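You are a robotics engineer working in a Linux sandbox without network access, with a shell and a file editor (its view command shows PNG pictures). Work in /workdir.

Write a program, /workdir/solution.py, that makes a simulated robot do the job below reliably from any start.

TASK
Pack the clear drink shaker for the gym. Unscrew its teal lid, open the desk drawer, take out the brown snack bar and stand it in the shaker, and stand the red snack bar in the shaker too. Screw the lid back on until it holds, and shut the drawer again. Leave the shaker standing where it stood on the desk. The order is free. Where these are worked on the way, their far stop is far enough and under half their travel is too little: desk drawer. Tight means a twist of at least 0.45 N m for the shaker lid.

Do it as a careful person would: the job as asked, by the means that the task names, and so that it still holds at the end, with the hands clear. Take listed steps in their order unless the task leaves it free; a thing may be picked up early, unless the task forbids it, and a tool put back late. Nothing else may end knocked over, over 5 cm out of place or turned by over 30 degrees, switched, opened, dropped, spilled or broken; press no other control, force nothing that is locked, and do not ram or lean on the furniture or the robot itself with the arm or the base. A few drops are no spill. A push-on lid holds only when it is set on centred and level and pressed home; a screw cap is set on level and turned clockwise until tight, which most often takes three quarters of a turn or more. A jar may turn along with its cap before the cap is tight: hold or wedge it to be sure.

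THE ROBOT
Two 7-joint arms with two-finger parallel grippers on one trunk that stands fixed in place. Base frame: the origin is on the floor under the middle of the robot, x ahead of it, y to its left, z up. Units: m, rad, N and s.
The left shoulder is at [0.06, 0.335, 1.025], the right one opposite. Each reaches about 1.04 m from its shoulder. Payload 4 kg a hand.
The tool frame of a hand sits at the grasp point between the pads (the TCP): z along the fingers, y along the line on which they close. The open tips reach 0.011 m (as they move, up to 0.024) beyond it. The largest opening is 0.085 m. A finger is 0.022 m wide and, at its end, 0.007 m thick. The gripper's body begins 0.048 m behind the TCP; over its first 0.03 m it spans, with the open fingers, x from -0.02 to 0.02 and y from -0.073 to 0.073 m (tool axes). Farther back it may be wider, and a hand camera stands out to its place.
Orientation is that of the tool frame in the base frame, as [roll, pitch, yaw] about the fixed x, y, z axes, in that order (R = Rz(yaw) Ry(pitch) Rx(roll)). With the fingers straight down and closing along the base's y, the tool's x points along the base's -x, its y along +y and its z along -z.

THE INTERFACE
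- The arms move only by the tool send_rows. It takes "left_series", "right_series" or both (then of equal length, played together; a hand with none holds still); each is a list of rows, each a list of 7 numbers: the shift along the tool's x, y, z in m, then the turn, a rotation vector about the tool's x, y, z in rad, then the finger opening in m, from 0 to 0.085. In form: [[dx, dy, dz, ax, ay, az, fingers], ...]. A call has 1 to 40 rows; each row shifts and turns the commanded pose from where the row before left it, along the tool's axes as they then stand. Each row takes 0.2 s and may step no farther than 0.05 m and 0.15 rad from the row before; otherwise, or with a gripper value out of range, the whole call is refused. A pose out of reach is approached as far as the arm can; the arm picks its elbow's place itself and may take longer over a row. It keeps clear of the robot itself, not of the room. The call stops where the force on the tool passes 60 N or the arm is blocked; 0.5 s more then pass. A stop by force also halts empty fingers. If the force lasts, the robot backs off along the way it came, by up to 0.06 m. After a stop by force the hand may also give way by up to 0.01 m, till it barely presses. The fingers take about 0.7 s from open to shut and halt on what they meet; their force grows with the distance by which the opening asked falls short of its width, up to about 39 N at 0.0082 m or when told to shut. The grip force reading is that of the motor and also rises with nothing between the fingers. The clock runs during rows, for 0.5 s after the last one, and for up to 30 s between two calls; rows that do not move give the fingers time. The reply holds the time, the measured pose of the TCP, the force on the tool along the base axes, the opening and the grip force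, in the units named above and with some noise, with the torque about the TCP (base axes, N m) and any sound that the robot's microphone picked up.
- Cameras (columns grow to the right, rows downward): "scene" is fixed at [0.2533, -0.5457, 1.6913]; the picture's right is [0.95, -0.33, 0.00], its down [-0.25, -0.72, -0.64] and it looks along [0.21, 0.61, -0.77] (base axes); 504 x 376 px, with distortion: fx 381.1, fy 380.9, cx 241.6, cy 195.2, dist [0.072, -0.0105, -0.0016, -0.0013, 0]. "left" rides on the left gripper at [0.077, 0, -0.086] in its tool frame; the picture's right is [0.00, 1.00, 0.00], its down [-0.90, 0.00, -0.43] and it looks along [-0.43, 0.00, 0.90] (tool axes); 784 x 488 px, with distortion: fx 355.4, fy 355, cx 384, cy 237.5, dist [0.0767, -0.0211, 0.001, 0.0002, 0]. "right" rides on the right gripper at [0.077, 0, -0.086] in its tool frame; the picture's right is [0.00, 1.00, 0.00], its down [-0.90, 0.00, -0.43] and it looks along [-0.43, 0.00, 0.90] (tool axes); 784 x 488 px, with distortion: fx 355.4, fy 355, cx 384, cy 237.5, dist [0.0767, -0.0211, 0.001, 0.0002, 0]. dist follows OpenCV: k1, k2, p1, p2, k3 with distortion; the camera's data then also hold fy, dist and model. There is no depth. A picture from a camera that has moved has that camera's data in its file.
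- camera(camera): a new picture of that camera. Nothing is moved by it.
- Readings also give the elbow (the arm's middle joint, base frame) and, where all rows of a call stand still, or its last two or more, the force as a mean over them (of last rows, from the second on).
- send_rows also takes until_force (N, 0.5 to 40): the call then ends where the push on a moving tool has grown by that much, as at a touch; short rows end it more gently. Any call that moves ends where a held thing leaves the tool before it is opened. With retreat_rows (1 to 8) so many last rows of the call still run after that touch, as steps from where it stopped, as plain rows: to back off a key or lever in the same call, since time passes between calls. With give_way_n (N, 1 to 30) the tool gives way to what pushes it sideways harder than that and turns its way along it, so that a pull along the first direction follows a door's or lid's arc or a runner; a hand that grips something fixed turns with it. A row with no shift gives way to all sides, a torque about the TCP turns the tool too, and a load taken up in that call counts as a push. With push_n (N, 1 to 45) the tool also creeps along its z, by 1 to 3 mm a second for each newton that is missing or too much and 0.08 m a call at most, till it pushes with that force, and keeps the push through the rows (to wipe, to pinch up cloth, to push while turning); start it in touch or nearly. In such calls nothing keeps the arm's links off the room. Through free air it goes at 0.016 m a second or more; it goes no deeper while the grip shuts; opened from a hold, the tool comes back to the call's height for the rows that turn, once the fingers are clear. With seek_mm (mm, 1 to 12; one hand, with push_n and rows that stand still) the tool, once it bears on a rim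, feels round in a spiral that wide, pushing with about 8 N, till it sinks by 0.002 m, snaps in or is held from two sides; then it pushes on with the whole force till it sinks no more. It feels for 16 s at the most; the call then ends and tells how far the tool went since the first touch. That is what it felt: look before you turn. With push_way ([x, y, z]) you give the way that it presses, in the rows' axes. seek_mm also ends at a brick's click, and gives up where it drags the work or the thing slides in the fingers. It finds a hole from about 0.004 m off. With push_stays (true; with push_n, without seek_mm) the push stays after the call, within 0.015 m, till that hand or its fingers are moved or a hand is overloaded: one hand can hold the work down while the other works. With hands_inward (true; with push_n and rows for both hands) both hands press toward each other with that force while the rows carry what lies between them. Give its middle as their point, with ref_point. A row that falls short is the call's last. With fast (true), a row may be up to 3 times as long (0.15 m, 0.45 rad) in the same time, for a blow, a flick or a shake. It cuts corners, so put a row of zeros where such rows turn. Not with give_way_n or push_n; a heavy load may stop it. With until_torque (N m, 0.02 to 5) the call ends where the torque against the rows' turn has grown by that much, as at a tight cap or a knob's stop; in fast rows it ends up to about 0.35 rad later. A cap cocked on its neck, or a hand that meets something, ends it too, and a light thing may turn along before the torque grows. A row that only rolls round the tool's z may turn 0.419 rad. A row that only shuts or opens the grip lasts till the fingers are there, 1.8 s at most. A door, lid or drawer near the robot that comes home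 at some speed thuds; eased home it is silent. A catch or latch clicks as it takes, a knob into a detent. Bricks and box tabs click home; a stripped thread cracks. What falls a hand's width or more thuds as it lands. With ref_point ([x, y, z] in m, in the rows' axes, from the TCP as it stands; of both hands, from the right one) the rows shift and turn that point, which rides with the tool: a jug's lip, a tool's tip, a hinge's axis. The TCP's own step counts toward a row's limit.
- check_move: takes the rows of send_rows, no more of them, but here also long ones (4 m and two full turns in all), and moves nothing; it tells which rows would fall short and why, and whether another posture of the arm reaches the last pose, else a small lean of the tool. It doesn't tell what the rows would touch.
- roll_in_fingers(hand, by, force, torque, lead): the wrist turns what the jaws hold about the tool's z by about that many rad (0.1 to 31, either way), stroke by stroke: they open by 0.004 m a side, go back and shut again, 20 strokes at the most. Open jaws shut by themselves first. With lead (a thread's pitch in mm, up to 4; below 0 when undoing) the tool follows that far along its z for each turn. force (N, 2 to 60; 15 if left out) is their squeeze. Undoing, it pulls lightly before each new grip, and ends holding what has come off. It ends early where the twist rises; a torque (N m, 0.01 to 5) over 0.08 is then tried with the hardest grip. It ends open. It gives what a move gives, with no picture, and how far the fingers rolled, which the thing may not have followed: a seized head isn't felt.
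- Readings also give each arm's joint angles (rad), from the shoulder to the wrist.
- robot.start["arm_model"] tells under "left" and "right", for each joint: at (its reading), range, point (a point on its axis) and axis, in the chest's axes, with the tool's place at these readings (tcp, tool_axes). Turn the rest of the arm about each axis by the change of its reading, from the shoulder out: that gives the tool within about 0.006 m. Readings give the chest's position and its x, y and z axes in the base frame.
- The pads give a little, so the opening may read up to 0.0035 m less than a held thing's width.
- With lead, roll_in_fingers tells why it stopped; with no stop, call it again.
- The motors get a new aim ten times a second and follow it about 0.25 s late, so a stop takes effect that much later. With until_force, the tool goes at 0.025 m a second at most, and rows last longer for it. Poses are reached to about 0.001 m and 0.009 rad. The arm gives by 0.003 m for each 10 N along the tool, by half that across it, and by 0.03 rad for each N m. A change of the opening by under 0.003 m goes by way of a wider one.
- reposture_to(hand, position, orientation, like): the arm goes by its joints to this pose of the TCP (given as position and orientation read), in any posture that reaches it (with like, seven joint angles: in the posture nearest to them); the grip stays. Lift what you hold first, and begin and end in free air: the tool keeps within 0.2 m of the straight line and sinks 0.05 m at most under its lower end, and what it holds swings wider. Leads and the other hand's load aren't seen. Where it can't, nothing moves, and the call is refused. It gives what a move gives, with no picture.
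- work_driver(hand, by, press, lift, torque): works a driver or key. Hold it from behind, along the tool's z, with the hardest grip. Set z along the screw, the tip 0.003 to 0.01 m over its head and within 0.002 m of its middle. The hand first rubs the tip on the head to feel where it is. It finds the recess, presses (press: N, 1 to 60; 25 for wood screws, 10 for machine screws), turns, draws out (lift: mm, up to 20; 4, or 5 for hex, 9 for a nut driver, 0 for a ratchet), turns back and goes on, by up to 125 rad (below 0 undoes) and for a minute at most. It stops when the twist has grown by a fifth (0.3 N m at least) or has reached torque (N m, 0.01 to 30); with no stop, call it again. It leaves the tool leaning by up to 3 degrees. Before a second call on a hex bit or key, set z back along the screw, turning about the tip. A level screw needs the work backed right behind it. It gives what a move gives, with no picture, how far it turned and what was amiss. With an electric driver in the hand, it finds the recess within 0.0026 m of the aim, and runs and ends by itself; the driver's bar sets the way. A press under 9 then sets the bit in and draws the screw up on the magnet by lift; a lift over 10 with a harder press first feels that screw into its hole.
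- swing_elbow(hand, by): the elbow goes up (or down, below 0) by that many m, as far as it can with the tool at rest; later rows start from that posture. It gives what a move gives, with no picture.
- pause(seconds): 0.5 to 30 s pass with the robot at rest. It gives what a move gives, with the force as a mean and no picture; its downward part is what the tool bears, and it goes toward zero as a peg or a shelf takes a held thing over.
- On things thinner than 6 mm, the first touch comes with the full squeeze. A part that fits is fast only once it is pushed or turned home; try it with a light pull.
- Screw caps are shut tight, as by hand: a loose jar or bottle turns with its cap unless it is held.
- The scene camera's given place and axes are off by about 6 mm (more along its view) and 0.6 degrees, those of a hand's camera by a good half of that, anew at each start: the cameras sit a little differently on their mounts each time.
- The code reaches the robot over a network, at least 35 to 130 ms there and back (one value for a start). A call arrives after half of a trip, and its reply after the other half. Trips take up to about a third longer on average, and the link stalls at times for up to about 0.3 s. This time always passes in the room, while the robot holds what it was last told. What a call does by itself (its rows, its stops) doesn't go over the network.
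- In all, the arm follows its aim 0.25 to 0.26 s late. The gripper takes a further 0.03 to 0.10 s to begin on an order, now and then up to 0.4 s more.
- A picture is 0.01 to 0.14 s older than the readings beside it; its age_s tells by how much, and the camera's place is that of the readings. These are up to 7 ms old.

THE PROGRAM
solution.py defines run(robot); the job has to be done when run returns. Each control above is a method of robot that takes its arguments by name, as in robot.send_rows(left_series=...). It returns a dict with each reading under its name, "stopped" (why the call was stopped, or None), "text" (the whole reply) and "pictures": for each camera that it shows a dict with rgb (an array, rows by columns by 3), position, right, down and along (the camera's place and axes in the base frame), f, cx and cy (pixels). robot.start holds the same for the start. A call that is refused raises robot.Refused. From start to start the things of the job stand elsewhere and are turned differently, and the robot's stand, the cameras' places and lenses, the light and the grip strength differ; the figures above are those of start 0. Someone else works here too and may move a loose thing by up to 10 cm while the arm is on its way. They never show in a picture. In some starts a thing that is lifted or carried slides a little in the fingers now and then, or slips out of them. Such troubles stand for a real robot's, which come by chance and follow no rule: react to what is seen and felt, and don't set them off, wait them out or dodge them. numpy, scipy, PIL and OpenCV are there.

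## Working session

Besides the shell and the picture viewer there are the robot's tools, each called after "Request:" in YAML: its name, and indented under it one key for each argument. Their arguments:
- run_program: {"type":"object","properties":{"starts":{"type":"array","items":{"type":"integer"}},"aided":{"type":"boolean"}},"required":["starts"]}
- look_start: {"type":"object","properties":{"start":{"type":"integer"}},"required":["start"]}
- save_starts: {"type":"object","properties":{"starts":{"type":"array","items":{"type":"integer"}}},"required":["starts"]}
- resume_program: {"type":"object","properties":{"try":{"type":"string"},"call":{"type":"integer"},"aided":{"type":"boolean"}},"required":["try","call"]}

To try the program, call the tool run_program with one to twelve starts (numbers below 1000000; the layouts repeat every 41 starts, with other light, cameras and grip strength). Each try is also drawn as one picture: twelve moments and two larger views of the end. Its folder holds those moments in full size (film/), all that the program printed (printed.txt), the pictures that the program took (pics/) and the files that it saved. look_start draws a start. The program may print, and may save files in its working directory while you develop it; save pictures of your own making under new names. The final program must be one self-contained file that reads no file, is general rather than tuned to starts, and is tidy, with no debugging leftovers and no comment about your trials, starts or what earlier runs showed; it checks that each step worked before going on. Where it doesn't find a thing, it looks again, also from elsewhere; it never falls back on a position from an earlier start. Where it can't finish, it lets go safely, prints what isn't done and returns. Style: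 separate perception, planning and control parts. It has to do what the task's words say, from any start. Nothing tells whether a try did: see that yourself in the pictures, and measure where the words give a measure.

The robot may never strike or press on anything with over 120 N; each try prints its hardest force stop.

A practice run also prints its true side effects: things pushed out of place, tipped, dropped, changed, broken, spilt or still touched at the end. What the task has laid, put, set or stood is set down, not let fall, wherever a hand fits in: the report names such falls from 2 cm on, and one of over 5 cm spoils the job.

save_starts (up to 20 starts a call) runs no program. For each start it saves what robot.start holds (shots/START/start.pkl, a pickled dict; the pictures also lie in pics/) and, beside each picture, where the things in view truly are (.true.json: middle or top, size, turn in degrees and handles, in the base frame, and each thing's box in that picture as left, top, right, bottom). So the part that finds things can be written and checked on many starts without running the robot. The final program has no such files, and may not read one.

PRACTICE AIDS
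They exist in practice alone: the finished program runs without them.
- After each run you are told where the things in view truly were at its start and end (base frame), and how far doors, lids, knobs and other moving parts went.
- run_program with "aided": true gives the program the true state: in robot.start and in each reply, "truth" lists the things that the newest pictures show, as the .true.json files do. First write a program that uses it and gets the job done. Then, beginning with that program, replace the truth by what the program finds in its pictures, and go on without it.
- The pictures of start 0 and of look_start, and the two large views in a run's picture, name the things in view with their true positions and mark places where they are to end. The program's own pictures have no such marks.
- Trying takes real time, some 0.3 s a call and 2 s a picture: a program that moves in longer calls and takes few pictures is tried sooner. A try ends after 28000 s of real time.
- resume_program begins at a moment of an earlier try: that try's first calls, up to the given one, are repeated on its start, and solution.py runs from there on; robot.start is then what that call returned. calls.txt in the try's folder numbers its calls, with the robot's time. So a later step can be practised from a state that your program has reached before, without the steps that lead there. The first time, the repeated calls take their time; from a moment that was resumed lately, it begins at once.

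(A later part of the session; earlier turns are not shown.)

```bash
cd /workdir && sed -n 222,256p src/b_see.py && cat src/c_plan.py
```

```text
    wood = sum(woodiness(plan.rgb) * plan.clear for plan in plans) / np.maximum(seen, 1)
    vote = np.float32(np.tanh(6 * (wood / max(1.0, np.percentile(wood[seen > 0], 97)) - 0.62)) * (seen > 0))
    options = []
    for yaw in deg(np.arange(-75, 76, 3)):
        top, laptop = (cv2.fillPoly(np.zeros((2 * half + 1,) * 2, np.float32),
                                    [(carry(spin(z=yaw), corners)[:, :2] / pitch + half).round().astype(np.int32)], 1.0)
                       for corners in (DESK_OUTLINE, LAPTOP))
        pattern = 2 * (top - 2 * laptop * top) - cv2.dilate(top, disc(0.16 / pitch))
        score = cv2.filter2D(vote, -1, pattern / top.sum(), borderType=cv2.BORDER_CONSTANT)
        options.append((score.max(), pose(plans[0].spots.reshape(-1, 3)[score.argmax()]) @ spin(z=yaw)))
    score, desk = max(options, key=lambda option: option[0])
    for reach, step, count, turning in ((4.0, 0.012, 4, 1.5), (2.0, 0.004, 4, 0.0)):
        matches = [Edges.around(view, desk, corners).match(sign * woodiness(view.rgb), reach, 50)
                   for view in views for corners, sign in ((DESK_OUTLINE, 1), (LAPTOP, -1))]
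        desk = settle(desk, lambda frames: sum(match(frames) for match in matches),
                      (step, step, 0, 0, 0, turning * step), count)
        if turning:
            desk = squared_up(views, desk)
    LOG["desk"] = score
    return desk if score > 0.4 else None


# ---------------------------------------------------------------- the shaker and its lid

LID_BODY = np.vstack([ring(LID_RADIUS, z) for z in (0.0, LID_HEIGHT)])
CAPPED_BODY = np.vstack([ring(RING_RADIUS, RING_HEIGHT - RING_THICK / 2), ring(LID_RADIUS, LID_TOP)])


def tealness(rgb):
    """0 on wood, a half on white or grey, 1 on the lid's teal."""
    red, green = rgb[..., 0], rgb[..., 1]
    return np.clip(0.5 + 2 * (green - red) / (green + red + 20), 0, 1)


def dark_tealness(rgb):

# ================================================================ planning

class Chain:
    """Kinematics of one arm, for many postures at once."""

    def __init__(self, model, chest):
        self.limits = np.array(model["range"])
        self.zero = np.array(model["at"])
        self.points = np.array(model["point"]) + chest
        self.axes = unit(model["axis"])
        self.cross = np.array([np.cross(np.eye(3), axis) for axis in self.axes])
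        self.tool = pose(np.array(model["tcp"]) + chest, turn(turn_of(np.array(model["tool_axes"]).T)))
        tool, points, axes = (a[0] for a in self.frames(np.zeros((1, 7))))
        self.signs = np.sign(axes[np.arange(7), [2, 1, 2, 1, 2, 1, 2]])
        self.upright = tool[:3, :3]
        self.shoulder = np.array([*points[0, :2], points[1, 2]])
        self.upper, self.fore, self.hand = np.diff([*points[[1, 3, 5], 2], tool[2, 3]])

    def frames(self, q):
        """Tool frames, joint points and joint axes."""
        n = len(q)
        rot, shift = np.tile(np.eye(3), (n, 1, 1)), np.zeros((n, 3))
        points, axes = np.empty((n, 7, 3)), np.empty((n, 7, 3))
        for i, k in enumerate(self.cross):
            points[:, i] = rot @ self.points[i] + shift
            axes[:, i] = rot @ self.axes[i]
            angle = (q[:, i] - self.zero[i])[:, None, None]
            rot = rot @ (np.eye(3) + np.sin(angle) * k + (1 - np.cos(angle)) * (k @ k))
            shift = points[:, i] - rot @ self.points[i]
        tool = np.tile(np.eye(4), (n, 1, 1))
        tool[:, :3, :3], tool[:, :3, 3] = rot, shift
        return tool @ self.tool, points, axes

    def track(self, goals, q, rounds=3):
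        """The nearest postures that reach the goals, and which of them do."""
        for i in range(rounds + 1):
            tool, points, axes = self.frames(q)
            twist = np.cross(tool[:, :3, :3], goals[:, :3, :3], axis=1).sum(2) / 2
            error = np.hstack([goals[:, :3, 3] - tool[:, :3, 3], 0.3 * twist])
            if i == rounds:
                return q, np.linalg.norm(error, axis=1) < 0.002
            rows = np.concatenate([np.cross(axes, tool[:, None, :3, 3] - points), 0.3 * axes], axis=2)
            normal = np.swapaxes(rows, 1, 2) @ rows + 1e-4 * np.eye(6)
            step = (rows @ np.linalg.solve(normal, error[..., None]))[..., 0]
            step /= np.maximum(1.0, np.abs(step).max(1, keepdims=True) / 0.3)
            q = np.clip(q + step, self.limits[:, 0], self.limits[:, 1])

    def postures(self, goals, swivels=(0.0, 0.5, -0.5, 1.0, -1.0)):
        """Postures with the elbow on the upper side for each goal, and the goal's index for each posture."""
        line = goals[:, :3, 3] - self.hand * goals[:, :3, 2] - self.shoulder
        span = np.linalg.norm(line, axis=1)
        index = np.flatnonzero((span < self.upper + self.fore - 0.004) & (span > 0.25))
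        if not len(index):
            return np.empty((0, 7)), index
        swivel = np.tile(swivels, len(index))[:, None]
        index = np.repeat(index, len(swivels))
        line, span = line[index], span[index, None]
        along = line / span
        side = unit(np.cross(UP, along) + 1e-9)
        out = np.cos(swivel) * np.cross(along, side) + np.sin(swivel) * side
        part = (span ** 2 + self.upper ** 2 - self.fore ** 2) / (2 * span)
        elbow = part * along + np.sqrt(self.upper ** 2 - part ** 2) * out
        a, b = unit(elbow), unit(line - elbow)
        hinge = unit(np.cross(a, b))
        inner = np.stack([np.cross(hinge, a), hinge, a], axis=2)
        outer = np.stack([np.cross(hinge, b), hinge, b], axis=1) @ goals[index, :3, :3] @ self.upright.T
        bend = np.arccos((a * b).sum(1))
        q = np.vstack([np.column_stack([self._zyz(inner, s), bend, self._zyz(outer, t)])
                       for s in (1, -1) for t in (1, -1)]) * self.signs
        index = np.tile(index, 4)
        keep = (self.slack(q) > 0.05).all(1)
        q, reached = self.track(goals[index[keep]], q[keep], 4)
        return q[reached], index[keep][reached]

    @staticmethod
    def _zyz(m, sign):
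        return np.column_stack([np.arctan2(sign * m[:, 1, 2], sign * m[:, 0, 2]),
                                sign * np.arccos(np.clip(m[:, 2, 2], -1, 1)),
                                np.arctan2(sign * m[:, 2, 1], -sign * m[:, 2, 0])])

    def slack(self, q):
        return np.minimum(q - self.limits[:, 0], self.limits[:, 1] - q)

    def strain(self, q):
        """Grows near the joints' ends and near a straight elbow or wrist."""
        near_end = np.clip(1 - self.slack(q) / [0.6, 0.4, 0.6, 0.5, 0.6, 0.4, 0.6], 0, None)
        return 3 * (near_end ** 2).sum(1) + 0.6 * np.clip(1 - np.abs(q[:, 5]) / 0.35, 0, None)


# Balls (x, y, z, radius) that cover the hand, in the tool frame.
HAND_BALLS = np.array([
    [0, 0, -0.075, 0.036], [0, 0.048, -0.065, 0.026], [0, -0.048, -0.065, 0.026], [0, 0, -0.115, 0.042],
    [0, 0, -0.16, 0.046], [0, 0, -0.21, 0.046], [0, 0, -0.26, 0.046], [0, 0, -0.31, 0.055],
    [0.083, 0, -0.102, 0.028], [0.062, 0.022, -0.17, 0.034], [0.062, -0.022, -0.17, 0.034], [-0.05, 0, -0.11, 0.022]])


def finger_balls(opening):
    return np.array([[0, side * (opening / 2 + out), z, radius] for side in (1, -1)
                     for out, z, radius in ((0.003, 0.004, 0.010), (0.012, -0.028, 0.016))])


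def shaker_balls():
    return np.array([[0, 0, z, SHAKER_RADIUS] for z in (0.035, 0.068, 0.102, 0.135)])


def lid_balls():
    return np.column_stack([ring(0.027, LID_HEIGHT / 2, 6), np.full(6, 0.012)])


def bar_balls():
    return np.array([[x, 0, 0, 0.015] for x in np.linspace(-0.048, 0.048, 5)])


def placed(frame, balls):
    return np.column_stack([carry(frame, balls[:, :3]), balls[:, 3]])


def arm_balls(chain, q, extra):
    """Centres (postures by balls by 3) and radii of the balls that cover an arm with its fingers and load."""
    tool, points, _ = chain.frames(q)
    own = np.vstack([HAND_BALLS, extra])
    centres = [np.einsum("nij,kj->nki", tool[:, :3, :3], own[:, :3]) + tool[:, None, :3, 3]]
    for first, second, shares in ((1, 3, (0.42, 0.56, 0.7, 0.85, 1.0)), (3, 5, (0.2, 0.4, 0.6, 0.8))):
        centres.append(np.stack([points[:, first] + s * (points[:, second] - points[:, first]) for s in shares], 1))
    return np.concatenate(centres, 1), np.concatenate([own[:, 3], np.full(9, 0.052)])


def box_distance(points, low, high):
    beyond = np.maximum(np.subtract(low, points), np.subtract(points, high))
    return np.linalg.norm(np.maximum(beyond, 0), axis=-1) + np.minimum(beyond.max(-1), 0)


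def post_distance(points, middle, radius, bottom, top):
    radial = np.linalg.norm(points[..., :2] - middle, axis=-1)
    return box_distance(np.stack([radial, points[..., 2]], -1), (-9, bottom), (radius, top))


class Room:
    """What the arms keep clear of: the robot's stand, the desk with all on it, and the drawer."""

    def __init__(self):
        self.desk = None
        self.pulled = 0.0
        self.things = {}
        self.surveyed = False

    def distance(self, points, ignore=()):
        found = [box_distance(points, *PLATE),
                 post_distance(points, (-0.05, 0), 0.04, 0, 2.0), post_distance(points, (0, 0), 0.1, 0, 0.7),
                 post_distance(points, (0.06, 0.33), 0.055, 0.7, 1.07), post_distance(points, (0.06, -0.33), 0.055, 0.7, 1.07),
                 points[..., 0] + 0.22, 0.92 - np.abs(points[..., 1])]
        if self.desk is None:
            found.append(points[..., 2] - 1.0)
        else:
            p = carry(inverse(self.desk), points)
            front = DRAWER_FRONT - (0.0 if "drawer" in ignore else self.pulled)
            outer, top = DRAWER_HALF + DRAWER_WALL, DESK_TOP if self.surveyed else DESK_TOP + LID_TOP
            case = np.minimum(box_distance(p, (DRAWER_FRONT, -0.6, 0), (0.45, 0.5, 0.75)),
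                              box_distance(p, (front, -outer, 0.62), (0, outer, DRAWER_RIM)))
            hollow = box_distance(p, (front + DRAWER_WALL, -DRAWER_HALF, DRAWER_FLOOR), (0.1, DRAWER_HALF, 2))
            found += [np.maximum(case, -hollow),
                      box_distance(p, (DESK_EDGE - 0.004, -0.73, DESK_LIP[1]), (0.45, 0.62, top)),
                      box_distance(p, (DESK_LIP[0], -0.73, DESK_LIP[1]), (0.45, 0.62, 0.745)),
                      box_distance(p, (0.21, -0.34, 0.75), (0.45, 0.05, 0.81)), 0.40 - p[..., 0],
                      post_distance(p, LAMP, 0.13, 0.75, 1.2), post_distance(p, LAMP, 0.24, 1.17, 1.55)]
        for name, balls in self.things.items():
            if name not in ignore:
                found.append(ball_distance(points, balls))
        return np.min(found, axis=0)


def ball_distance(points, balls):
    square = (points ** 2).sum(-1)[..., None] + (balls[:, :3] ** 2).sum(-1) - 2 * points @ balls[:, :3].T
    return (np.sqrt(np.maximum(square, 0)) - balls[:, 3]).min(-1)


# A joint move cannot end with the fingers pointing up by more than this.
FINGER_RISE = 0.04


class Planner:
    """Finds postures and paths for one arm in the room."""

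    def __init__(self, chain, room):
        self.chain, self.room = chain, room
        self.random = np.random.default_rng(0)

    def clearance(self, q, extra, other=None, ignore=()):
        centres, radii = arm_balls(self.chain, q, extra)
        distance = self.room.distance(centres, ignore)
        if other is not None:
            distance = np.minimum(distance, ball_distance(centres, other))
        return (distance - radii).min(1)

    def follow(self, routes, q, extra, other=None, ignore=(), margin=0.004):
        """Cost (infinite where it fails) and end posture of following straight legs through each route's poses."""
        q, worst = q.copy(), np.zeros(len(q))
        alive = np.arange(len(q))
        for leg in range(max(1, routes.shape[1] - 1)):
            a, b = routes[:, leg], routes[:, min(leg + 1, routes.shape[1] - 1)]
            if not len(alive):
                break
            length = np.linalg.norm((b - a)[alive, :3, 3], axis=1).max()
            angle = np.linalg.norm(turn_of(np.swapaxes(a[alive, :3, :3], 1, 2) @ b[alive, :3, :3]), axis=1).max()
            count = int(np.ceil(max(length / 0.035, angle / 0.2)))
            for share in np.linspace(0, 1, count + 1)[min(leg, 1):]:
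                if not len(alive):
                    break
                q[alive], reached = self.chain.track(blend(a[alive], b[alive], share), q[alive])
                free = self.clearance(q[alive], extra, other, ignore)
                cost = self.chain.strain(q[alive]) + 1.5 * np.clip(1 - free / 0.04, 0, None) ** 2
                worst[alive] = np.maximum(worst[alive], cost)
                alive = alive[reached & (free > margin) & (self.chain.slack(q[alive]) > 0.08).all(1)]
        cost = np.full(len(q), np.inf)
        cost[alive] = worst[alive]
        return cost, q

    def rank(self, routes, prices, near, extra, other=None, ignore=(), margin=0.004):
        """For each route the cost, first posture and last posture of the best way to follow it."""
        routes = np.asarray(routes)
        q, index = self.chain.postures(routes[:, 0])
        q, index = (values[routes[index, 0, 2, 2] < FINGER_RISE] for values in (q, index))
        best = np.full(len(routes), np.inf)
        first, last = np.zeros((len(routes), 7)), np.zeros((len(routes), 7))
        if len(q):
            cost, end = self.follow(routes[index], q, extra, other, ignore, margin)
            _, points, _ = self.chain.frames(q)
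            cost += np.asarray(prices)[index] + 0.05 * np.abs(q - near).sum(1) + 1.5 * (1.45 - points[:, 3, 2])
            for k in np.argsort(-cost):
                best[index[k]], first[index[k]], last[index[k]] = cost[k], q[k], end[k]
        return best, first, last

    def transit(self, start, goal, extra, other, ignore=()):
        """Postures to pass through, by joint moves, from start to goal; None where no clear way is found."""
        ends = np.array([start, goal])
        end_tools = self.chain.frames(ends)[0]
        end_tips = end_tools[:, :3, 3]
        end_room = self.clearance(ends, extra, other, ignore)

        def clear(a, b):
            """Which joint moves keep their distance; near the two ends less distance will do."""
            share = np.linspace(0, 1, 2 + int(np.abs(b - a).max() / 0.07))[1:, None]
            q = (a[:, None] * (1 - share) + b[:, None] * share).reshape(-1, 7)
            tools = self.chain.frames(q)[0]
            tips = tools[:, :3, 3]
            away = np.linalg.norm(tips[:, None] - end_tips, axis=2)
            wanted = np.minimum(0.04, (end_room - 0.003 + 0.15 * away).min(1))
            good = self.clearance(q, extra, other, ignore) > wanted
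            good &= tips[:, 2] > min(end_tips[:, 2].min(), 0.9) - 0.02
            good &= tools[:, 2, 2] < max(FINGER_RISE, end_tools[:, 2, 2].max() + 0.01)
            return good.reshape(len(a), -1).all(1)

        def nearest(nodes, q):
            return np.linalg.norm(q[:, None] - nodes, axis=2).argmin(1)

        if clear(ends[:1], ends[1:])[0]:
            return [goal]
        trees = [[[start]], [[goal]]]
        for attempt in range(50):
            grown, far = trees[attempt % 2], trees[1 - attempt % 2]
            nodes, far_nodes = (np.array([way[-1] for way in tree]) for tree in (grown, far))
            wish = start + self.random.random((40, 1)) * (goal - start)
            wish += (0.35 + 0.02 * attempt) * self.random.standard_normal((40, 7))
            wish = np.clip(wish, self.chain.limits[:, 0] + 0.15, self.chain.limits[:, 1] - 0.15)
            parent = nearest(nodes, wish)
            step = wish - nodes[parent]
            new = nodes[parent] + unit(step) * self.random.uniform(0.2, 0.8, (40, 1))
            good = clear(nodes[parent], new) & (self.chain.slack(new) > 0.1).all(1)
            if not good.any():
                continue
            ways = [grown[p] + [q] for p, q in zip(parent[good], new[good])]
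            grown += ways
            partner = nearest(far_nodes, new[good])
            joined = [way + far[p][::-1] for way, p, ok in zip(ways, partner, clear(new[good], far_nodes[partner])) if ok]
            if joined:
                way = np.array(min(joined, key=lambda w: np.linalg.norm(np.diff(w, axis=0), axis=1).sum()))
                way, kept = way[::-1] if attempt % 2 else way, []
                while len(way) > 1:
                    direct = clear(np.tile(way[0], (len(way) - 1, 1)), way[1:])
                    way = way[1 + np.flatnonzero(direct).max(initial=0):]
                    kept.append(way[0])
                return kept
        return None


def tip_reach(opening):
    """How far the fingertips stand beyond the TCP."""
    return 0.024 - 0.013 * (opening / WIDE) ** 2.2


def drawer_reach(desk):
    """How far the drawer can come out before its front nears the robot's plate."""
    outer = DRAWER_HALF + DRAWER_WALL
    for pulled in np.arange(0.0, DRAWER_TRAVEL + 0.001, 0.002):
        front = [(DRAWER_FRONT - pulled, y, 0.72) for y in np.linspace(-outer, outer, 80)]
        front += [HANDLE + (-pulled - 0.006, y, 0.04) for y in (-0.055, 0.055)]
        if box_distance(carry(desk, front), *PLATE).min() < 0.008:
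            return pulled
    return DRAWER_TRAVEL


def handle_routes(desk, pulled, goal):
    """Ways to take the drawer by its handle and slide it, with their prices."""
    routes, prices = [], []
    for tilt, lean, roll in itertools.product(deg([52, 60, 70, 80]), deg([0, 15, -15, 30, -30]), deg([90, -90])):
        grip = desk @ pose(HANDLE - [pulled, 0, 0], aim(0, tilt, roll)) @ spin(y=lean) @ pose([0, 0, -0.015])
        end = shifted(grip, (pulled - goal) * desk[:3, 0])
        routes.append([backed(grip, 0.05), grip, end, backed(end, 0.025)])
        prices.append(abs(lean) + abs(tilt - deg(70)))
    return routes, prices


def panel_routes(desk, pulled, goal):
    """Ways to take the drawer by the top of its front panel and slide it, with their prices."""
    routes, prices = [], []
    for side, lean, roll in itertools.product((-0.22, -0.1, 0.05, 0.2), deg([0, 25, -25, 45, -45]), deg([90, -90])):
        place = [DRAWER_FRONT + DRAWER_WALL / 2 - pulled, side, DRAWER_RIM]
        grip = desk @ pose(place, aim(0, 0, roll)) @ spin(y=lean)
        end = shifted(grip, (pulled - goal) * desk[:3, 0])
        routes.append([shifted(grip, 0.06 * UP), grip, end, shifted(end, 0.06 * UP)])
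        prices.append(abs(lean))
    return routes, prices


def viewpoints(target, azimuths, slopes, distances):
    """Tool poses from which the hand's camera looks down at a point."""
    camera = inverse(pose(CAMERA_PLACE) @ spin(y=CAMERA_PITCH))
    return [[backed(pose(target, aim(azimuth, np.pi / 2 - slope, roll)), distance) @ camera]
            for azimuth, slope, distance, roll in itertools.product(azimuths, slopes, distances, (0, np.pi))]


def over_desk(desk, point):
    """How far a point lies outside the desk's front edge."""
    return max(0.0, DESK_EDGE + 0.05 - carry(inverse(desk), point)[0])


def shaker_grip(shaker, azimuth):
    return pose(shaker[:3, 3] + SHAKER_WAIST * UP, aim(azimuth, deg(87))) @ pose([0, 0, -0.001])


def work_poses(side, tips):
    """Tool poses at which the hand on one side can hold the shaker for the other, its mouth tipped toward that one."""
    return [pose([x, y, 0.90], aim(-side * azimuth, deg(87))) @ spin(z=side * tip)
            for x, y, azimuth, tip in itertools.product((0.5, 0.58, 0.66, 0.74), (-0.14, 0, 0.14, 0.28),
                                                        deg([15, 40, 65]), tips)]


def lid_grip(lid, azimuth, tilt=0.0, roll=0.0):
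    """A grip across the lid, whose frame is at the middle of its lower edge."""
    axes = aim(azimuth, tilt, roll)
    height = 0.005 + tip_reach(2 * LID_RADIUS) * np.cos(tilt) + 0.011 * np.sin(tilt)
    return lid @ pose([0, 0, height] - 0.004 * np.sin(tilt) * level(azimuth), axes)


def bar_grip(bar, surface, tilt, along, roll, skew):
    """A grip across the width of a lying bar, whose x points to the end that stays free."""
    axes = aim(heading(bar[:3, 0]) + skew, tilt, roll)
    place = carry(bar, [along, 0, 0]) - 0.014 * axes[:, 2]
    place[2] = surface + 0.003 + tip_reach(BAR_WIDTH) * np.cos(tilt) + 0.011 * abs(np.sin(tilt))
    return pose(place, axes)


def bar_grips(bar, surface, skews):
    """Grips across a lying bar: for each the bar's frame, the tool's pose and a price."""
    return [(bar @ spin(z=end), bar_grip(bar @ spin(z=end), surface, tilt, along, roll, skew),
             0.4 * abs(tilt) + 10 * abs(along + 0.026) + 3 * abs(skew))
            for end, tilt, along, roll, skew in itertools.product(
                (0, np.pi), deg([-15, 0, 15, 30, 42, 52, 60, 67]), (-0.012, -0.024, -0.034), (0, np.pi), deg(skews))]


def drag_routes(bar, surface, way):
    """Ways to set the shut fingertips on a bar and draw it along, with their prices."""
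    routes, prices = [], []
    for along, slant, tilt, roll, length in itertools.product(
            (-0.036, 0.0, 0.036), deg([0, 25, -25, 50, -50]), deg([30, 45, 55, 62, 68]), (0, np.pi), (0.03, 0.06)):
        axes = aim(heading(-way) + slant, tilt, roll)
        tip = tip_reach(0) * axes[:, 2] - 0.011 * np.sign(axes[2, 0]) * axes[:, 0]
        touch = pose([*carry(bar, [along, 0, 0])[:2], surface + BAR_THICK] - tip, axes)
        above, end = shifted(touch, 0.006 * UP), shifted(touch, length * way)
        routes.append([backed(above, 0.1), above, touch, end, shifted(backed(end, 0.05), 0.005 * UP)])
        prices.append(0.3 * tilt + 0.3 * abs(slant) - 10 * length)
    return routes, prices


def fin_grip(overlap):
    """In a bar's frame: the tool pointing at its free end, closing on its thickness, the tips so far over it."""
    return pose([BAR_LENGTH / 2 + tip_reach(0) - overlap, 0, 0], np.array([[0, 0, -1], [1, 0, 0], [0, -1, 0]]))


def slide_in(shaker, height, flip):
    """Tool poses that bring a bar held by its fin into the tipped shaker, its foot so high over the axis."""
    axis = shaker[:3, 2]
    upper = unit(UP - axis[2] * axis)
    reach = BAR_LENGTH - BAR_FIN + tip_reach(0)
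    route = []
    for depth, foot, hand in ((-0.025, height, height), (0.06, height, height), (reach + 0.011, height - 0.006, 0.0)):
        tip = carry(shaker, [0, 0, SHAKER_RIM - depth]) + foot * upper
        z = unit(-reach * axis + (foot - hand) * upper)
        x = unit(np.cross(flip * upper, z))
        route.append(pose(tip - reach * z, np.column_stack([x, np.cross(z, x), z])))
    return route
```

```bash
cd /workdir && cat src/d_ctrl.py && sed -n 1,330p src/e_job.py
```

```text
# ================================================================ control

class Slipped(Trouble):
    """What a hand held has left it."""


class Declined(Trouble):
    """The robot has refused a call."""


class Arm:
    """One arm: its readings, what it holds, and the robot calls that move it."""

    def __init__(self, robot, hand, readings, room):
        self.robot, self.hand, self.readings, self.room = robot, hand, readings, room
        self.side = 1 if hand == "left" else -1
        self.chain = Chain(robot.start["arm_model"][hand], np.array(robot.start["chest position"]))
        self.planner = Planner(self.chain, room)
        self.eye = Eye()
        self.other = None
        self.opening = WIDE
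        self.command = self.tool
        self.thing, self.held, self.load, self.least = None, None, np.empty((0, 4)), 0.0

    def read(self, name):
        return np.array(self.readings[f"{self.hand}_{name}"], float)

    @property
    def tool(self):
        return pose(self.read("position"), Rotation.from_euler("xyz", self.read("orientation")).as_matrix())

    @property
    def joints(self):
        return self.read("joint angles")

    @property
    def width(self):
        return float(self.read("width"))

    def extra(self):
        return np.vstack([finger_balls(self.width), self.load])

    def balls(self, posture=None, bare=False):
        """The balls that cover the arm; bare leaves out the fingers and what they hold."""
        q = self.joints if posture is None else posture
        centres, radii = arm_balls(self.chain, q[None], np.empty((0, 4)) if bare else self.extra())
        return np.column_stack([centres[0], radii])

    def hold(self, thing, frame, balls):
        """Note that the fingers hold a thing, which is at this frame."""
        self.thing, self.held = thing, inverse(self.tool) @ frame
        self.load, self.least = placed(self.held, balls), max(0.5 * self.width, self.width - 0.02)
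        self.room.things.pop(thing, None)

    def forget(self):
        self.thing, self.held, self.load, self.least = None, None, np.empty((0, 4)), 0.0

    def call(self, name, **arguments):
        try:
            reply = getattr(self.robot, name)(**arguments)
        except self.robot.Refused as refusal:
            raise Declined(f"{name} was refused: {refusal}") from refusal
        self.readings.update(reply)
        for arm in (self, self.other):
            if arm.width < arm.least:
                thing, self.command = arm.thing, self.tool
                arm.forget()
                raise Slipped(f"the {thing} left the {arm.hand} hand")
        return reply

    def send(self, rows, **options):
        for i in range(0, len(rows), 40):
            reply = self.call("send_rows", **{f"{self.hand}_series": rows[i:i + 40]}, **options)
            if reply["stopped"]:
                break
        return reply

    def rows(self, route, step, angle):
        rows, here = [], self.command
        for goal in route:
            length, swing = gap(here, goal)
            count = max(1, int(np.ceil(max(length / step, swing / angle))))
            marks = [blend(here, goal, share) for share in np.linspace(0, 1, count + 1)]
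            for a, b in zip(marks, marks[1:]):
                move = inverse(a) @ b
                rows.append([float(x) for x in (*move[:3, 3], *turn_of(move[:3, :3]), self.opening)])
            here = goal
        return rows

    def feel(self, *route, step=0.006, angle=0.1, **options):
        """Straight legs through the poses; tells whether something stopped the hand on the way."""
        stopped = bool(self.send(self.rows(route, step, angle), **options)["stopped"])
        length, swing = gap(self.tool, route[-1])
        astray = stopped or "push_n" in options or length > 0.012 or swing > 0.06
        self.command = self.tool if astray else route[-1]
        return stopped

    def glide(self, *route, step=0.02, angle=0.1):
        """Straight legs through the poses, in free air."""
        self.feel(*route, step=step, angle=angle)
        length, swing = gap(self.tool, route[-1])
        if length > 0.015 or swing > 0.08:
            raise Trouble(f"the {self.hand} hand fell short of its goal")

    def fingers(self, opening):
        """Set the opening of the empty hand, and tell the width reached."""
        if self.thing is not None:
            raise Trouble(f"the {self.hand} hand still holds the {self.thing}")
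        self.opening = float(opening)
        self.send([[0.0] * 6 + [self.opening]] * 2)
        return self.width

    def spread(self, opening=WIDE):
        if self.opening != opening:
            self.fingers(opening)

    def release(self, opening=WIDE):
        self.forget()
        self.fingers(opening)

    def can_follow(self, *route, ignore=(), margin=0.002):
        cost, _ = self.planner.follow(np.array([[self.tool, *route]]), self.joints[None], self.extra(),
                                      self.other.balls(bare=True), ignore, margin)
        return bool(np.isfinite(cost[0]))

    def travel(self, posture):
        """Go to a posture by joint moves on a clear way."""
        if np.abs(posture - self.joints).max() < 0.03:
            return
        way = self.planner.transit(self.joints, posture, self.extra(), self.other.balls())
        if way is None:
            raise Trouble(f"no clear way for the {self.hand} arm")
        for goal in way:
            start = self.joints
            count = int(np.ceil(np.abs(goal - start).max() / 0.9))
            for share in np.linspace(0, 1, count + 1)[1:]:
                q = start + share * (goal - start)
                tool = self.chain.frames(q[None])[0][0]
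                try:
                    stopped = self.call("reposture_to", hand=self.hand, position=tool[:3, 3].tolist(), like=q.tolist(),
                                        orientation=Rotation.from_matrix(tool[:3, :3]).as_euler("xyz").tolist())["stopped"]
                except Declined:
                    if not self.can_follow(tool):
                        raise
                    stopped = self.feel(tool, step=0.02)
                self.command = tool
                if stopped or gap(self.tool, tool)[0] > 0.02:
                    self.command = self.tool
                    raise Trouble(f"the {self.hand} arm was stopped on its way")

    def picture(self, camera=None):
        return self.call("camera", camera=camera or self.hand)["pictures"][camera or self.hand]

    def view(self):
        return self.eye.view(self.picture(), self.tool, self.width)

# ================================================================ the job

HANDLE_RANGE = 0.13
STROKE = 2.6
TIGHT = 0.70
TIP = deg(58)


def best_route(arms, routes, prices, opening=None, ignore=(), margin=0.004):
    """The arm, the route's number and the first posture of the cheapest route that can be followed, or None."""
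    options = []
    for arm in arms:
        extra = arm.extra() if opening is None else finger_balls(opening)
        cost, first, _ = arm.planner.rank(routes, prices, arm.joints, extra, arm.other.balls(), ignore, margin)
        options.append((cost.min(), arm, int(cost.argmin()), first[cost.argmin()]))
    cost, *choice = min(options, key=lambda option: option[0])
    return choice if np.isfinite(cost) else None


def lifted(grip):
    """The poses by which a hand lifts the shaker off the desk, drawing it back a little to spare its reach."""
    return shifted(grip, 0.015 * UP), shifted(backed(grip, 0.025), 0.04 * UP)


def best_meeting(holder, costs, postures, routes, prices, extra):
    """Of the holder's postures the best one at which the other arm can follow one of the routes that belong to it.

    Gives the posture's number, that route and the other arm's first posture.
    """
    worker = holder.other
    usable = np.flatnonzero(np.isfinite(costs))
    usable = usable[np.argsort(costs[usable])][:40]
    if len(usable):
        routes = np.array([routes(k) for k in usable])
        alone = worker.planner.rank(routes.reshape(-1, *routes.shape[2:]), np.tile(prices, len(usable)),
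                                    worker.joints, extra)[0]
        total = costs[usable] + alone.reshape(len(usable), -1).min(1)
        for k in np.argsort(total)[:np.isfinite(total).sum()]:
            other = holder.balls(postures[usable[k]], bare=True)
            cost, first, _ = worker.planner.rank(routes[k], prices, worker.joints, extra, other, margin=0.0)
            if np.isfinite(cost.min()):
                return usable[k], routes[k, cost.argmin()], first[cost.argmin()]
    raise Trouble("the hands find no place to meet")


class Job:
    """The steps of the job, and what is known of the things between them."""

    def __init__(self, robot):
        self.room, readings = Room(), dict(robot.start)
        self.arms = [Arm(robot, hand, readings, self.room) for hand in HANDS]
        self.arms[0].other, self.arms[1].other = self.arms[::-1]
        for arm in self.arms:
            arm.eye.calibrate(robot.start["pictures"][arm.hand], arm.tool)
        self.shaker = None
        self.home = None
        self.taken = None
        self.tipper = None
        self.capped = True
        self.lid = None
        self.bars = {}
        self.packed = []

    # ---------------------------------------------------------------- looking

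    @staticmethod
    def view(arm):
        """What an arm's camera sees past the robot and its load."""
        view = arm.view()
        view.hide_balls(np.vstack([arm.other.balls(), placed(arm.tool, arm.load)]))
        return view

    def scene_view(self):
        view = View(self.arms[0].picture("scene"))
        view.hide_balls(np.vstack([arm.balls() for arm in self.arms]))
        return view

    def overview(self):
        self.park(*self.arms)
        free = [arm for arm in self.arms if arm.thing is None]
        for arm in free:
            arm.spread()
        return [self.view(arm) for arm in free]

    def view_from(self, target, slopes, distances):
        """A view of a point from the free hand that gets there best, or None."""
        free = [arm for arm in self.arms if arm.thing is None]
        turns = deg([0, 20, -20, 45, -45])
        routes = viewpoints(target, heading(self.room.desk[:3, 0]) + turns, deg(slopes), distances)
        prices = np.repeat(np.abs(turns), len(routes) // len(turns))
        choice = free and best_route(free, routes, prices, WIDE, margin=0.03)
        if not choice:
            return None
        arm, _, posture = choice
        self.park(arm.other)
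        arm.travel(posture)
        arm.spread()
        return self.view(arm)

    def desk_views(self, near=None):
        """Lists of views of the desk's top, each taken when asked for: from afar first, then from nearer."""
        yield self.overview()
        spots = list(carry(self.room.desk, [(0.02, side, DESK_TOP) for side in (-0.05, 0.22, -0.32)]))
        for spot in spots if near is None else [near[:3, 3], *spots]:
            view = self.view_from(spot, (45, 60), (0.36, 0.46))
            yield [view] if view else []
        self.park(*self.arms)
        yield [self.scene_view()]

    def drawer_views(self):
        """Lists of views into the drawer, each taken when asked for: from above, and under the desk's edge."""
        for side, (depth, slopes) in itertools.product((-0.13, 0.13), ((-0.26, (55, 65)), (-0.15, (28, 34)))):
            view = self.view_from(carry(self.room.desk, [depth, side, DRAWER_FLOOR]), slopes, (0.33, 0.4))
            yield [view] if view else []

    def search_desk(self, name, find, near=None):
        for views in filter(None, self.desk_views(near)):
            found = find(views)
            if found is not None:
                return found
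        raise Trouble(f"the {name} is not to be seen")

    def note_shaker(self, frame):
        self.shaker, self.room.things["shaker"] = frame, placed(frame, shaker_balls())

    def note_lid(self, frame):
        self.lid, self.room.things["lid"] = frame, placed(frame, lid_balls())

    def note_bar(self, name, frame):
        self.bars[name], self.room.things[name] = frame, placed(frame, bar_balls())

    def locate_shaker(self):
        self.note_shaker(self.search_desk(
            "shaker", lambda views: find_shaker(views, self.room.desk, self.capped, self.shaker), self.shaker))
        self.room.surveyed = True

    def locate_lid(self):
        self.note_lid(self.search_desk("lid", lambda views: find_lid(views, self.room.desk), self.lid))

    def locate_bar(self, name):
        """Look for a bar where it is expected and then elsewhere; a doubtful sight counts only when all else fails."""
        places = [(self.desk_views(), DESK_TOP), (self.drawer_views(), DRAWER_FLOOR)][:1 + (self.room.pulled > 0.1)]
        in_drawer = self.bars[name][2, 3] < DRAWER_RIM if name in self.bars else name == "brown bar"
        seen = []
        for sights, surface in places[::-1] if in_drawer else places:
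            seen.append(([], surface))
            for views in sights:
                seen[-1][0].extend(views)
                found = find_bar(views, self.room, name, surface)
                if found is not None:
                    return self.note_bar(name, found)
        for views, surface in seen:
            found = find_bar(views, self.room, name, surface, lenient=True)
            if found is not None:
                return self.note_bar(name, found)
        raise Trouble(f"the {name} is not to be seen")

    def survey(self):
        """Find the desk and the things that stand on it."""
        views = self.overview()
        self.room.desk = find_desk(views)
        for azimuth in deg([0, 70]):
            if self.room.desk is None:
                self.park(*self.arms, azimuth=azimuth)
                views += [self.scene_view(), *map(self.view, self.arms)]
                self.room.desk = find_desk(views)
        if self.room.desk is None:
            raise Trouble("the desk is not to be seen")
        self.locate_shaker()
        self.locate_bar("red bar")

    def watch_shaker(self, holder):
        """See how the shaker now sits in the hand that holds it, and whether its lid is on."""
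        seen, capped = shaker_in_fingers(holder.view(), holder.tool @ holder.held, held=True)
        if seen is not None:
            offset = carry(inverse(holder.tool), carry(seen, SHAKER_WAIST * UP))
            holder.hold("shaker", shifted(seen, -offset[1] * holder.tool[:3, 1]), shaker_balls())
            self.capped = capped

    def close_in(self, arm, thing, route, find, ignore=()):
        """Follow a route to its last pose but one, shifting it with the thing till two looks in a row agree.

        Gives the thing's frame and the shift; the shift is None where the thing calls for a new plan.
        """
        shift, seen = np.eye(4), thing
        for look in range(len(route) + 3):
            stop = route[min(look, len(route) - 2)]
            arm.glide(shift @ stop)
            before, seen = seen, find([self.view(arm)], seen)
            if seen is None:
                return None, None
            shift = seen @ inverse(thing)
            length, swing = gap(thing, seen)
            if length > 0.03 or swing > 0.25 or not arm.can_follow(
                    shift @ stop, shift @ route[-1], ignore=ignore, margin=-0.002):
                return seen, None
            length, swing = gap(before, seen)
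            if look >= max(1, len(route) - 2) and length < 0.005 and swing < 0.06:
                break
        arm.glide(shift @ route[-2])
        return seen, shift

    # ---------------------------------------------------------------- arms

    @staticmethod
    def park(*arms, azimuth=deg(35)):
        """Bring arms out of each other's way, to where their cameras overlook the desk."""
        for arm in arms:
            poses = [pose([0.42, 0.48 * arm.side, 1.18], aim(-arm.side * azimuth, tilt, np.pi)) for tilt in deg([32, 38])]
            length, swing = gap(arm.tool, poses[0])
            if length > 0.02 or swing > 0.2:
                choice = best_route([arm], np.array(poses)[:, None], (0, 0.1))
                if choice is None:
                    raise Trouble(f"the {arm.hand} arm cannot be parked")
                arm.travel(choice[2])

    @staticmethod
    def withdraw(arm, *legs):
        """Leave by the first of some shifts that is clear."""
        for shift in legs:
            if arm.can_follow(shifted(arm.command, shift)):
                return arm.glide(shifted(arm.command, shift))

    # ---------------------------------------------------------------- drawer

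    def slide_drawer(self, goal, by_handle, to_stop=False):
        """One haul of the drawer; to_stop goes on gently till it meets its stop."""
        desk, inward = self.room.desk, self.room.desk[:3, 0]
        routes, prices = (handle_routes if by_handle else panel_routes)(desk, self.room.pulled, goal)
        opening = 0.028 if by_handle else 0.05
        self.park(*self.arms)
        pulled, self.room.pulled = self.room.pulled, 0.0
        choice = best_route(self.arms, routes, prices, opening, margin=-0.006)
        self.room.pulled = pulled
        if choice is None:
            raise Trouble("no hand reaches the drawer")
        arm, number, posture = choice
        before, grip = routes[number][:2]
        arm.fingers(opening)
        arm.travel(posture)
        arm.glide(before)
        if by_handle and arm.feel(backed(grip, -0.025), until_force=5):
            self.note_drawer_front(arm)
            arm.glide(backed(arm.tool, 0.007))
        elif not by_handle:
            arm.feel(grip, until_force=8)
        low, high = (0.008, 0.018) if by_handle else (0.02, 0.032)
        if not low < arm.fingers(0) < high:
            arm.fingers(opening)
            arm.glide(before)
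            raise Trouble("the fingers missed the drawer")
        start = arm.tool
        way = np.sign(pulled - goal) * inward
        length = abs(pulled - goal)
        arm.feel(shifted(arm.command, (length - 0.025 * to_stop) * way), step=0.012)
        if to_stop:
            arm.feel(shifted(arm.command, 0.045 * way), step=0.003, until_force=12)
        self.room.pulled = pulled - (arm.tool[:3, 3] - start[:3, 3]) @ inward
        kept = arm.width > low
        arm.command = arm.tool
        arm.fingers(opening)
        if by_handle:
            arm.glide(backed(arm.command, 0.025))
            self.withdraw(arm, -0.03 * arm.command[:3, 2])
        else:
            arm.glide(shifted(arm.command, 0.06 * UP))
        if not kept or abs(self.room.pulled - goal) > 0.02:
            raise Trouble("the drawer did not follow the hand")

    def note_drawer_front(self, arm):
        """The fingertips touch the drawer's front: this tells where the desk is, or how far out the drawer."""
        tips = [(x, y * (arm.width / 2 + 0.007), tip_reach(arm.width)) for x in (-0.011, 0.011) for y in (-1, 1)]
        front = carry(inverse(self.room.desk) @ arm.tool, tips)[:, 0].max()
        error = front - (DRAWER_FRONT - self.room.pulled)
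        if self.room.pulled == 0 and abs(error) < 0.02:
            self.room.desk = self.room.desk @ pose([error, 0, 0])

    def open_drawer(self):
        if self.room.pulled < HANDLE_RANGE - 0.025:
            self.slide_drawer(HANDLE_RANGE, by_handle=True)
        reach = drawer_reach(self.room.desk)
        self.slide_drawer(reach, by_handle=False, to_stop=reach == DRAWER_TRAVEL)

    def shut_drawer(self):
        if self.room.pulled > HANDLE_RANGE + 0.025:
            self.slide_drawer(HANDLE_RANGE, by_handle=False)
        if self.room.pulled > 0.004:
            self.slide_drawer(0.0, by_handle=True, to_stop=True)
        if self.room.pulled > 0.008:
            raise Trouble("the drawer stands ajar")

    # ---------------------------------------------------------------- shaker

    def shaker_plan(self, arms):
        """The arm, the route to the shaker and its first posture, for a grip from which it can be carried and tipped."""
        options = []
        for arm in arms:
            line = self.shaker[:3, 3] - arm.chain.shoulder
            routes, prices = [], []
            for slant, azimuth in itertools.product(deg(np.arange(-60, 61, 12)), deg([15, 60])):
                grip = shaker_grip(self.shaker, heading(line) + slant)
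                work = pose([0.62, 0.05, 0.9], aim(-arm.side * azimuth, deg(87)))
                routes.append([shifted(backed(grip, 0.16), 0.06 * UP), shifted(backed(grip, 0.075), 0.012 * UP), grip,
                               *lifted(grip), work, work @ spin(z=arm.side * TIP)])
                prices.append(0.3 * abs(slant) + 15 * max(0.0, np.linalg.norm(line) - 0.92))
            cost, first, _ = arm.planner.rank(routes, prices, arm.joints, finger_balls(WIDE), ignore=("shaker",))
            options.append((cost.min(), arm, routes[cost.argmin()][:3], first[cost.argmin()]))
        cost, *choice = min(options, key=lambda option: option[0])
        return choice if np.isfinite(cost) else None

    def take_shaker(self, arms):
        """Grip the shaker from the side with one of the arms and lift it."""
        for _ in range(5):
            plan = self.shaker_plan(arms)
            if plan is None:
                raise Trouble("no hand reaches the shaker")
            arm, route, posture = plan
            self.park(arm.other)
            arm.spread()
            arm.travel(posture)
            seen, shift = self.close_in(arm, self.shaker, route, ignore=("shaker",),
                                        find=lambda views, near: find_shaker(views, self.room.desk, self.capped, near))
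            if seen is not None:
                self.note_shaker(seen)
            if shift is not None and self.grip_shaker(arm, shift @ route[-1]):
                return arm
            self.withdraw(arm, 0.02 * UP - 0.05 * arm.command[:3, 2])
            if seen is None:
                self.locate_shaker()
```

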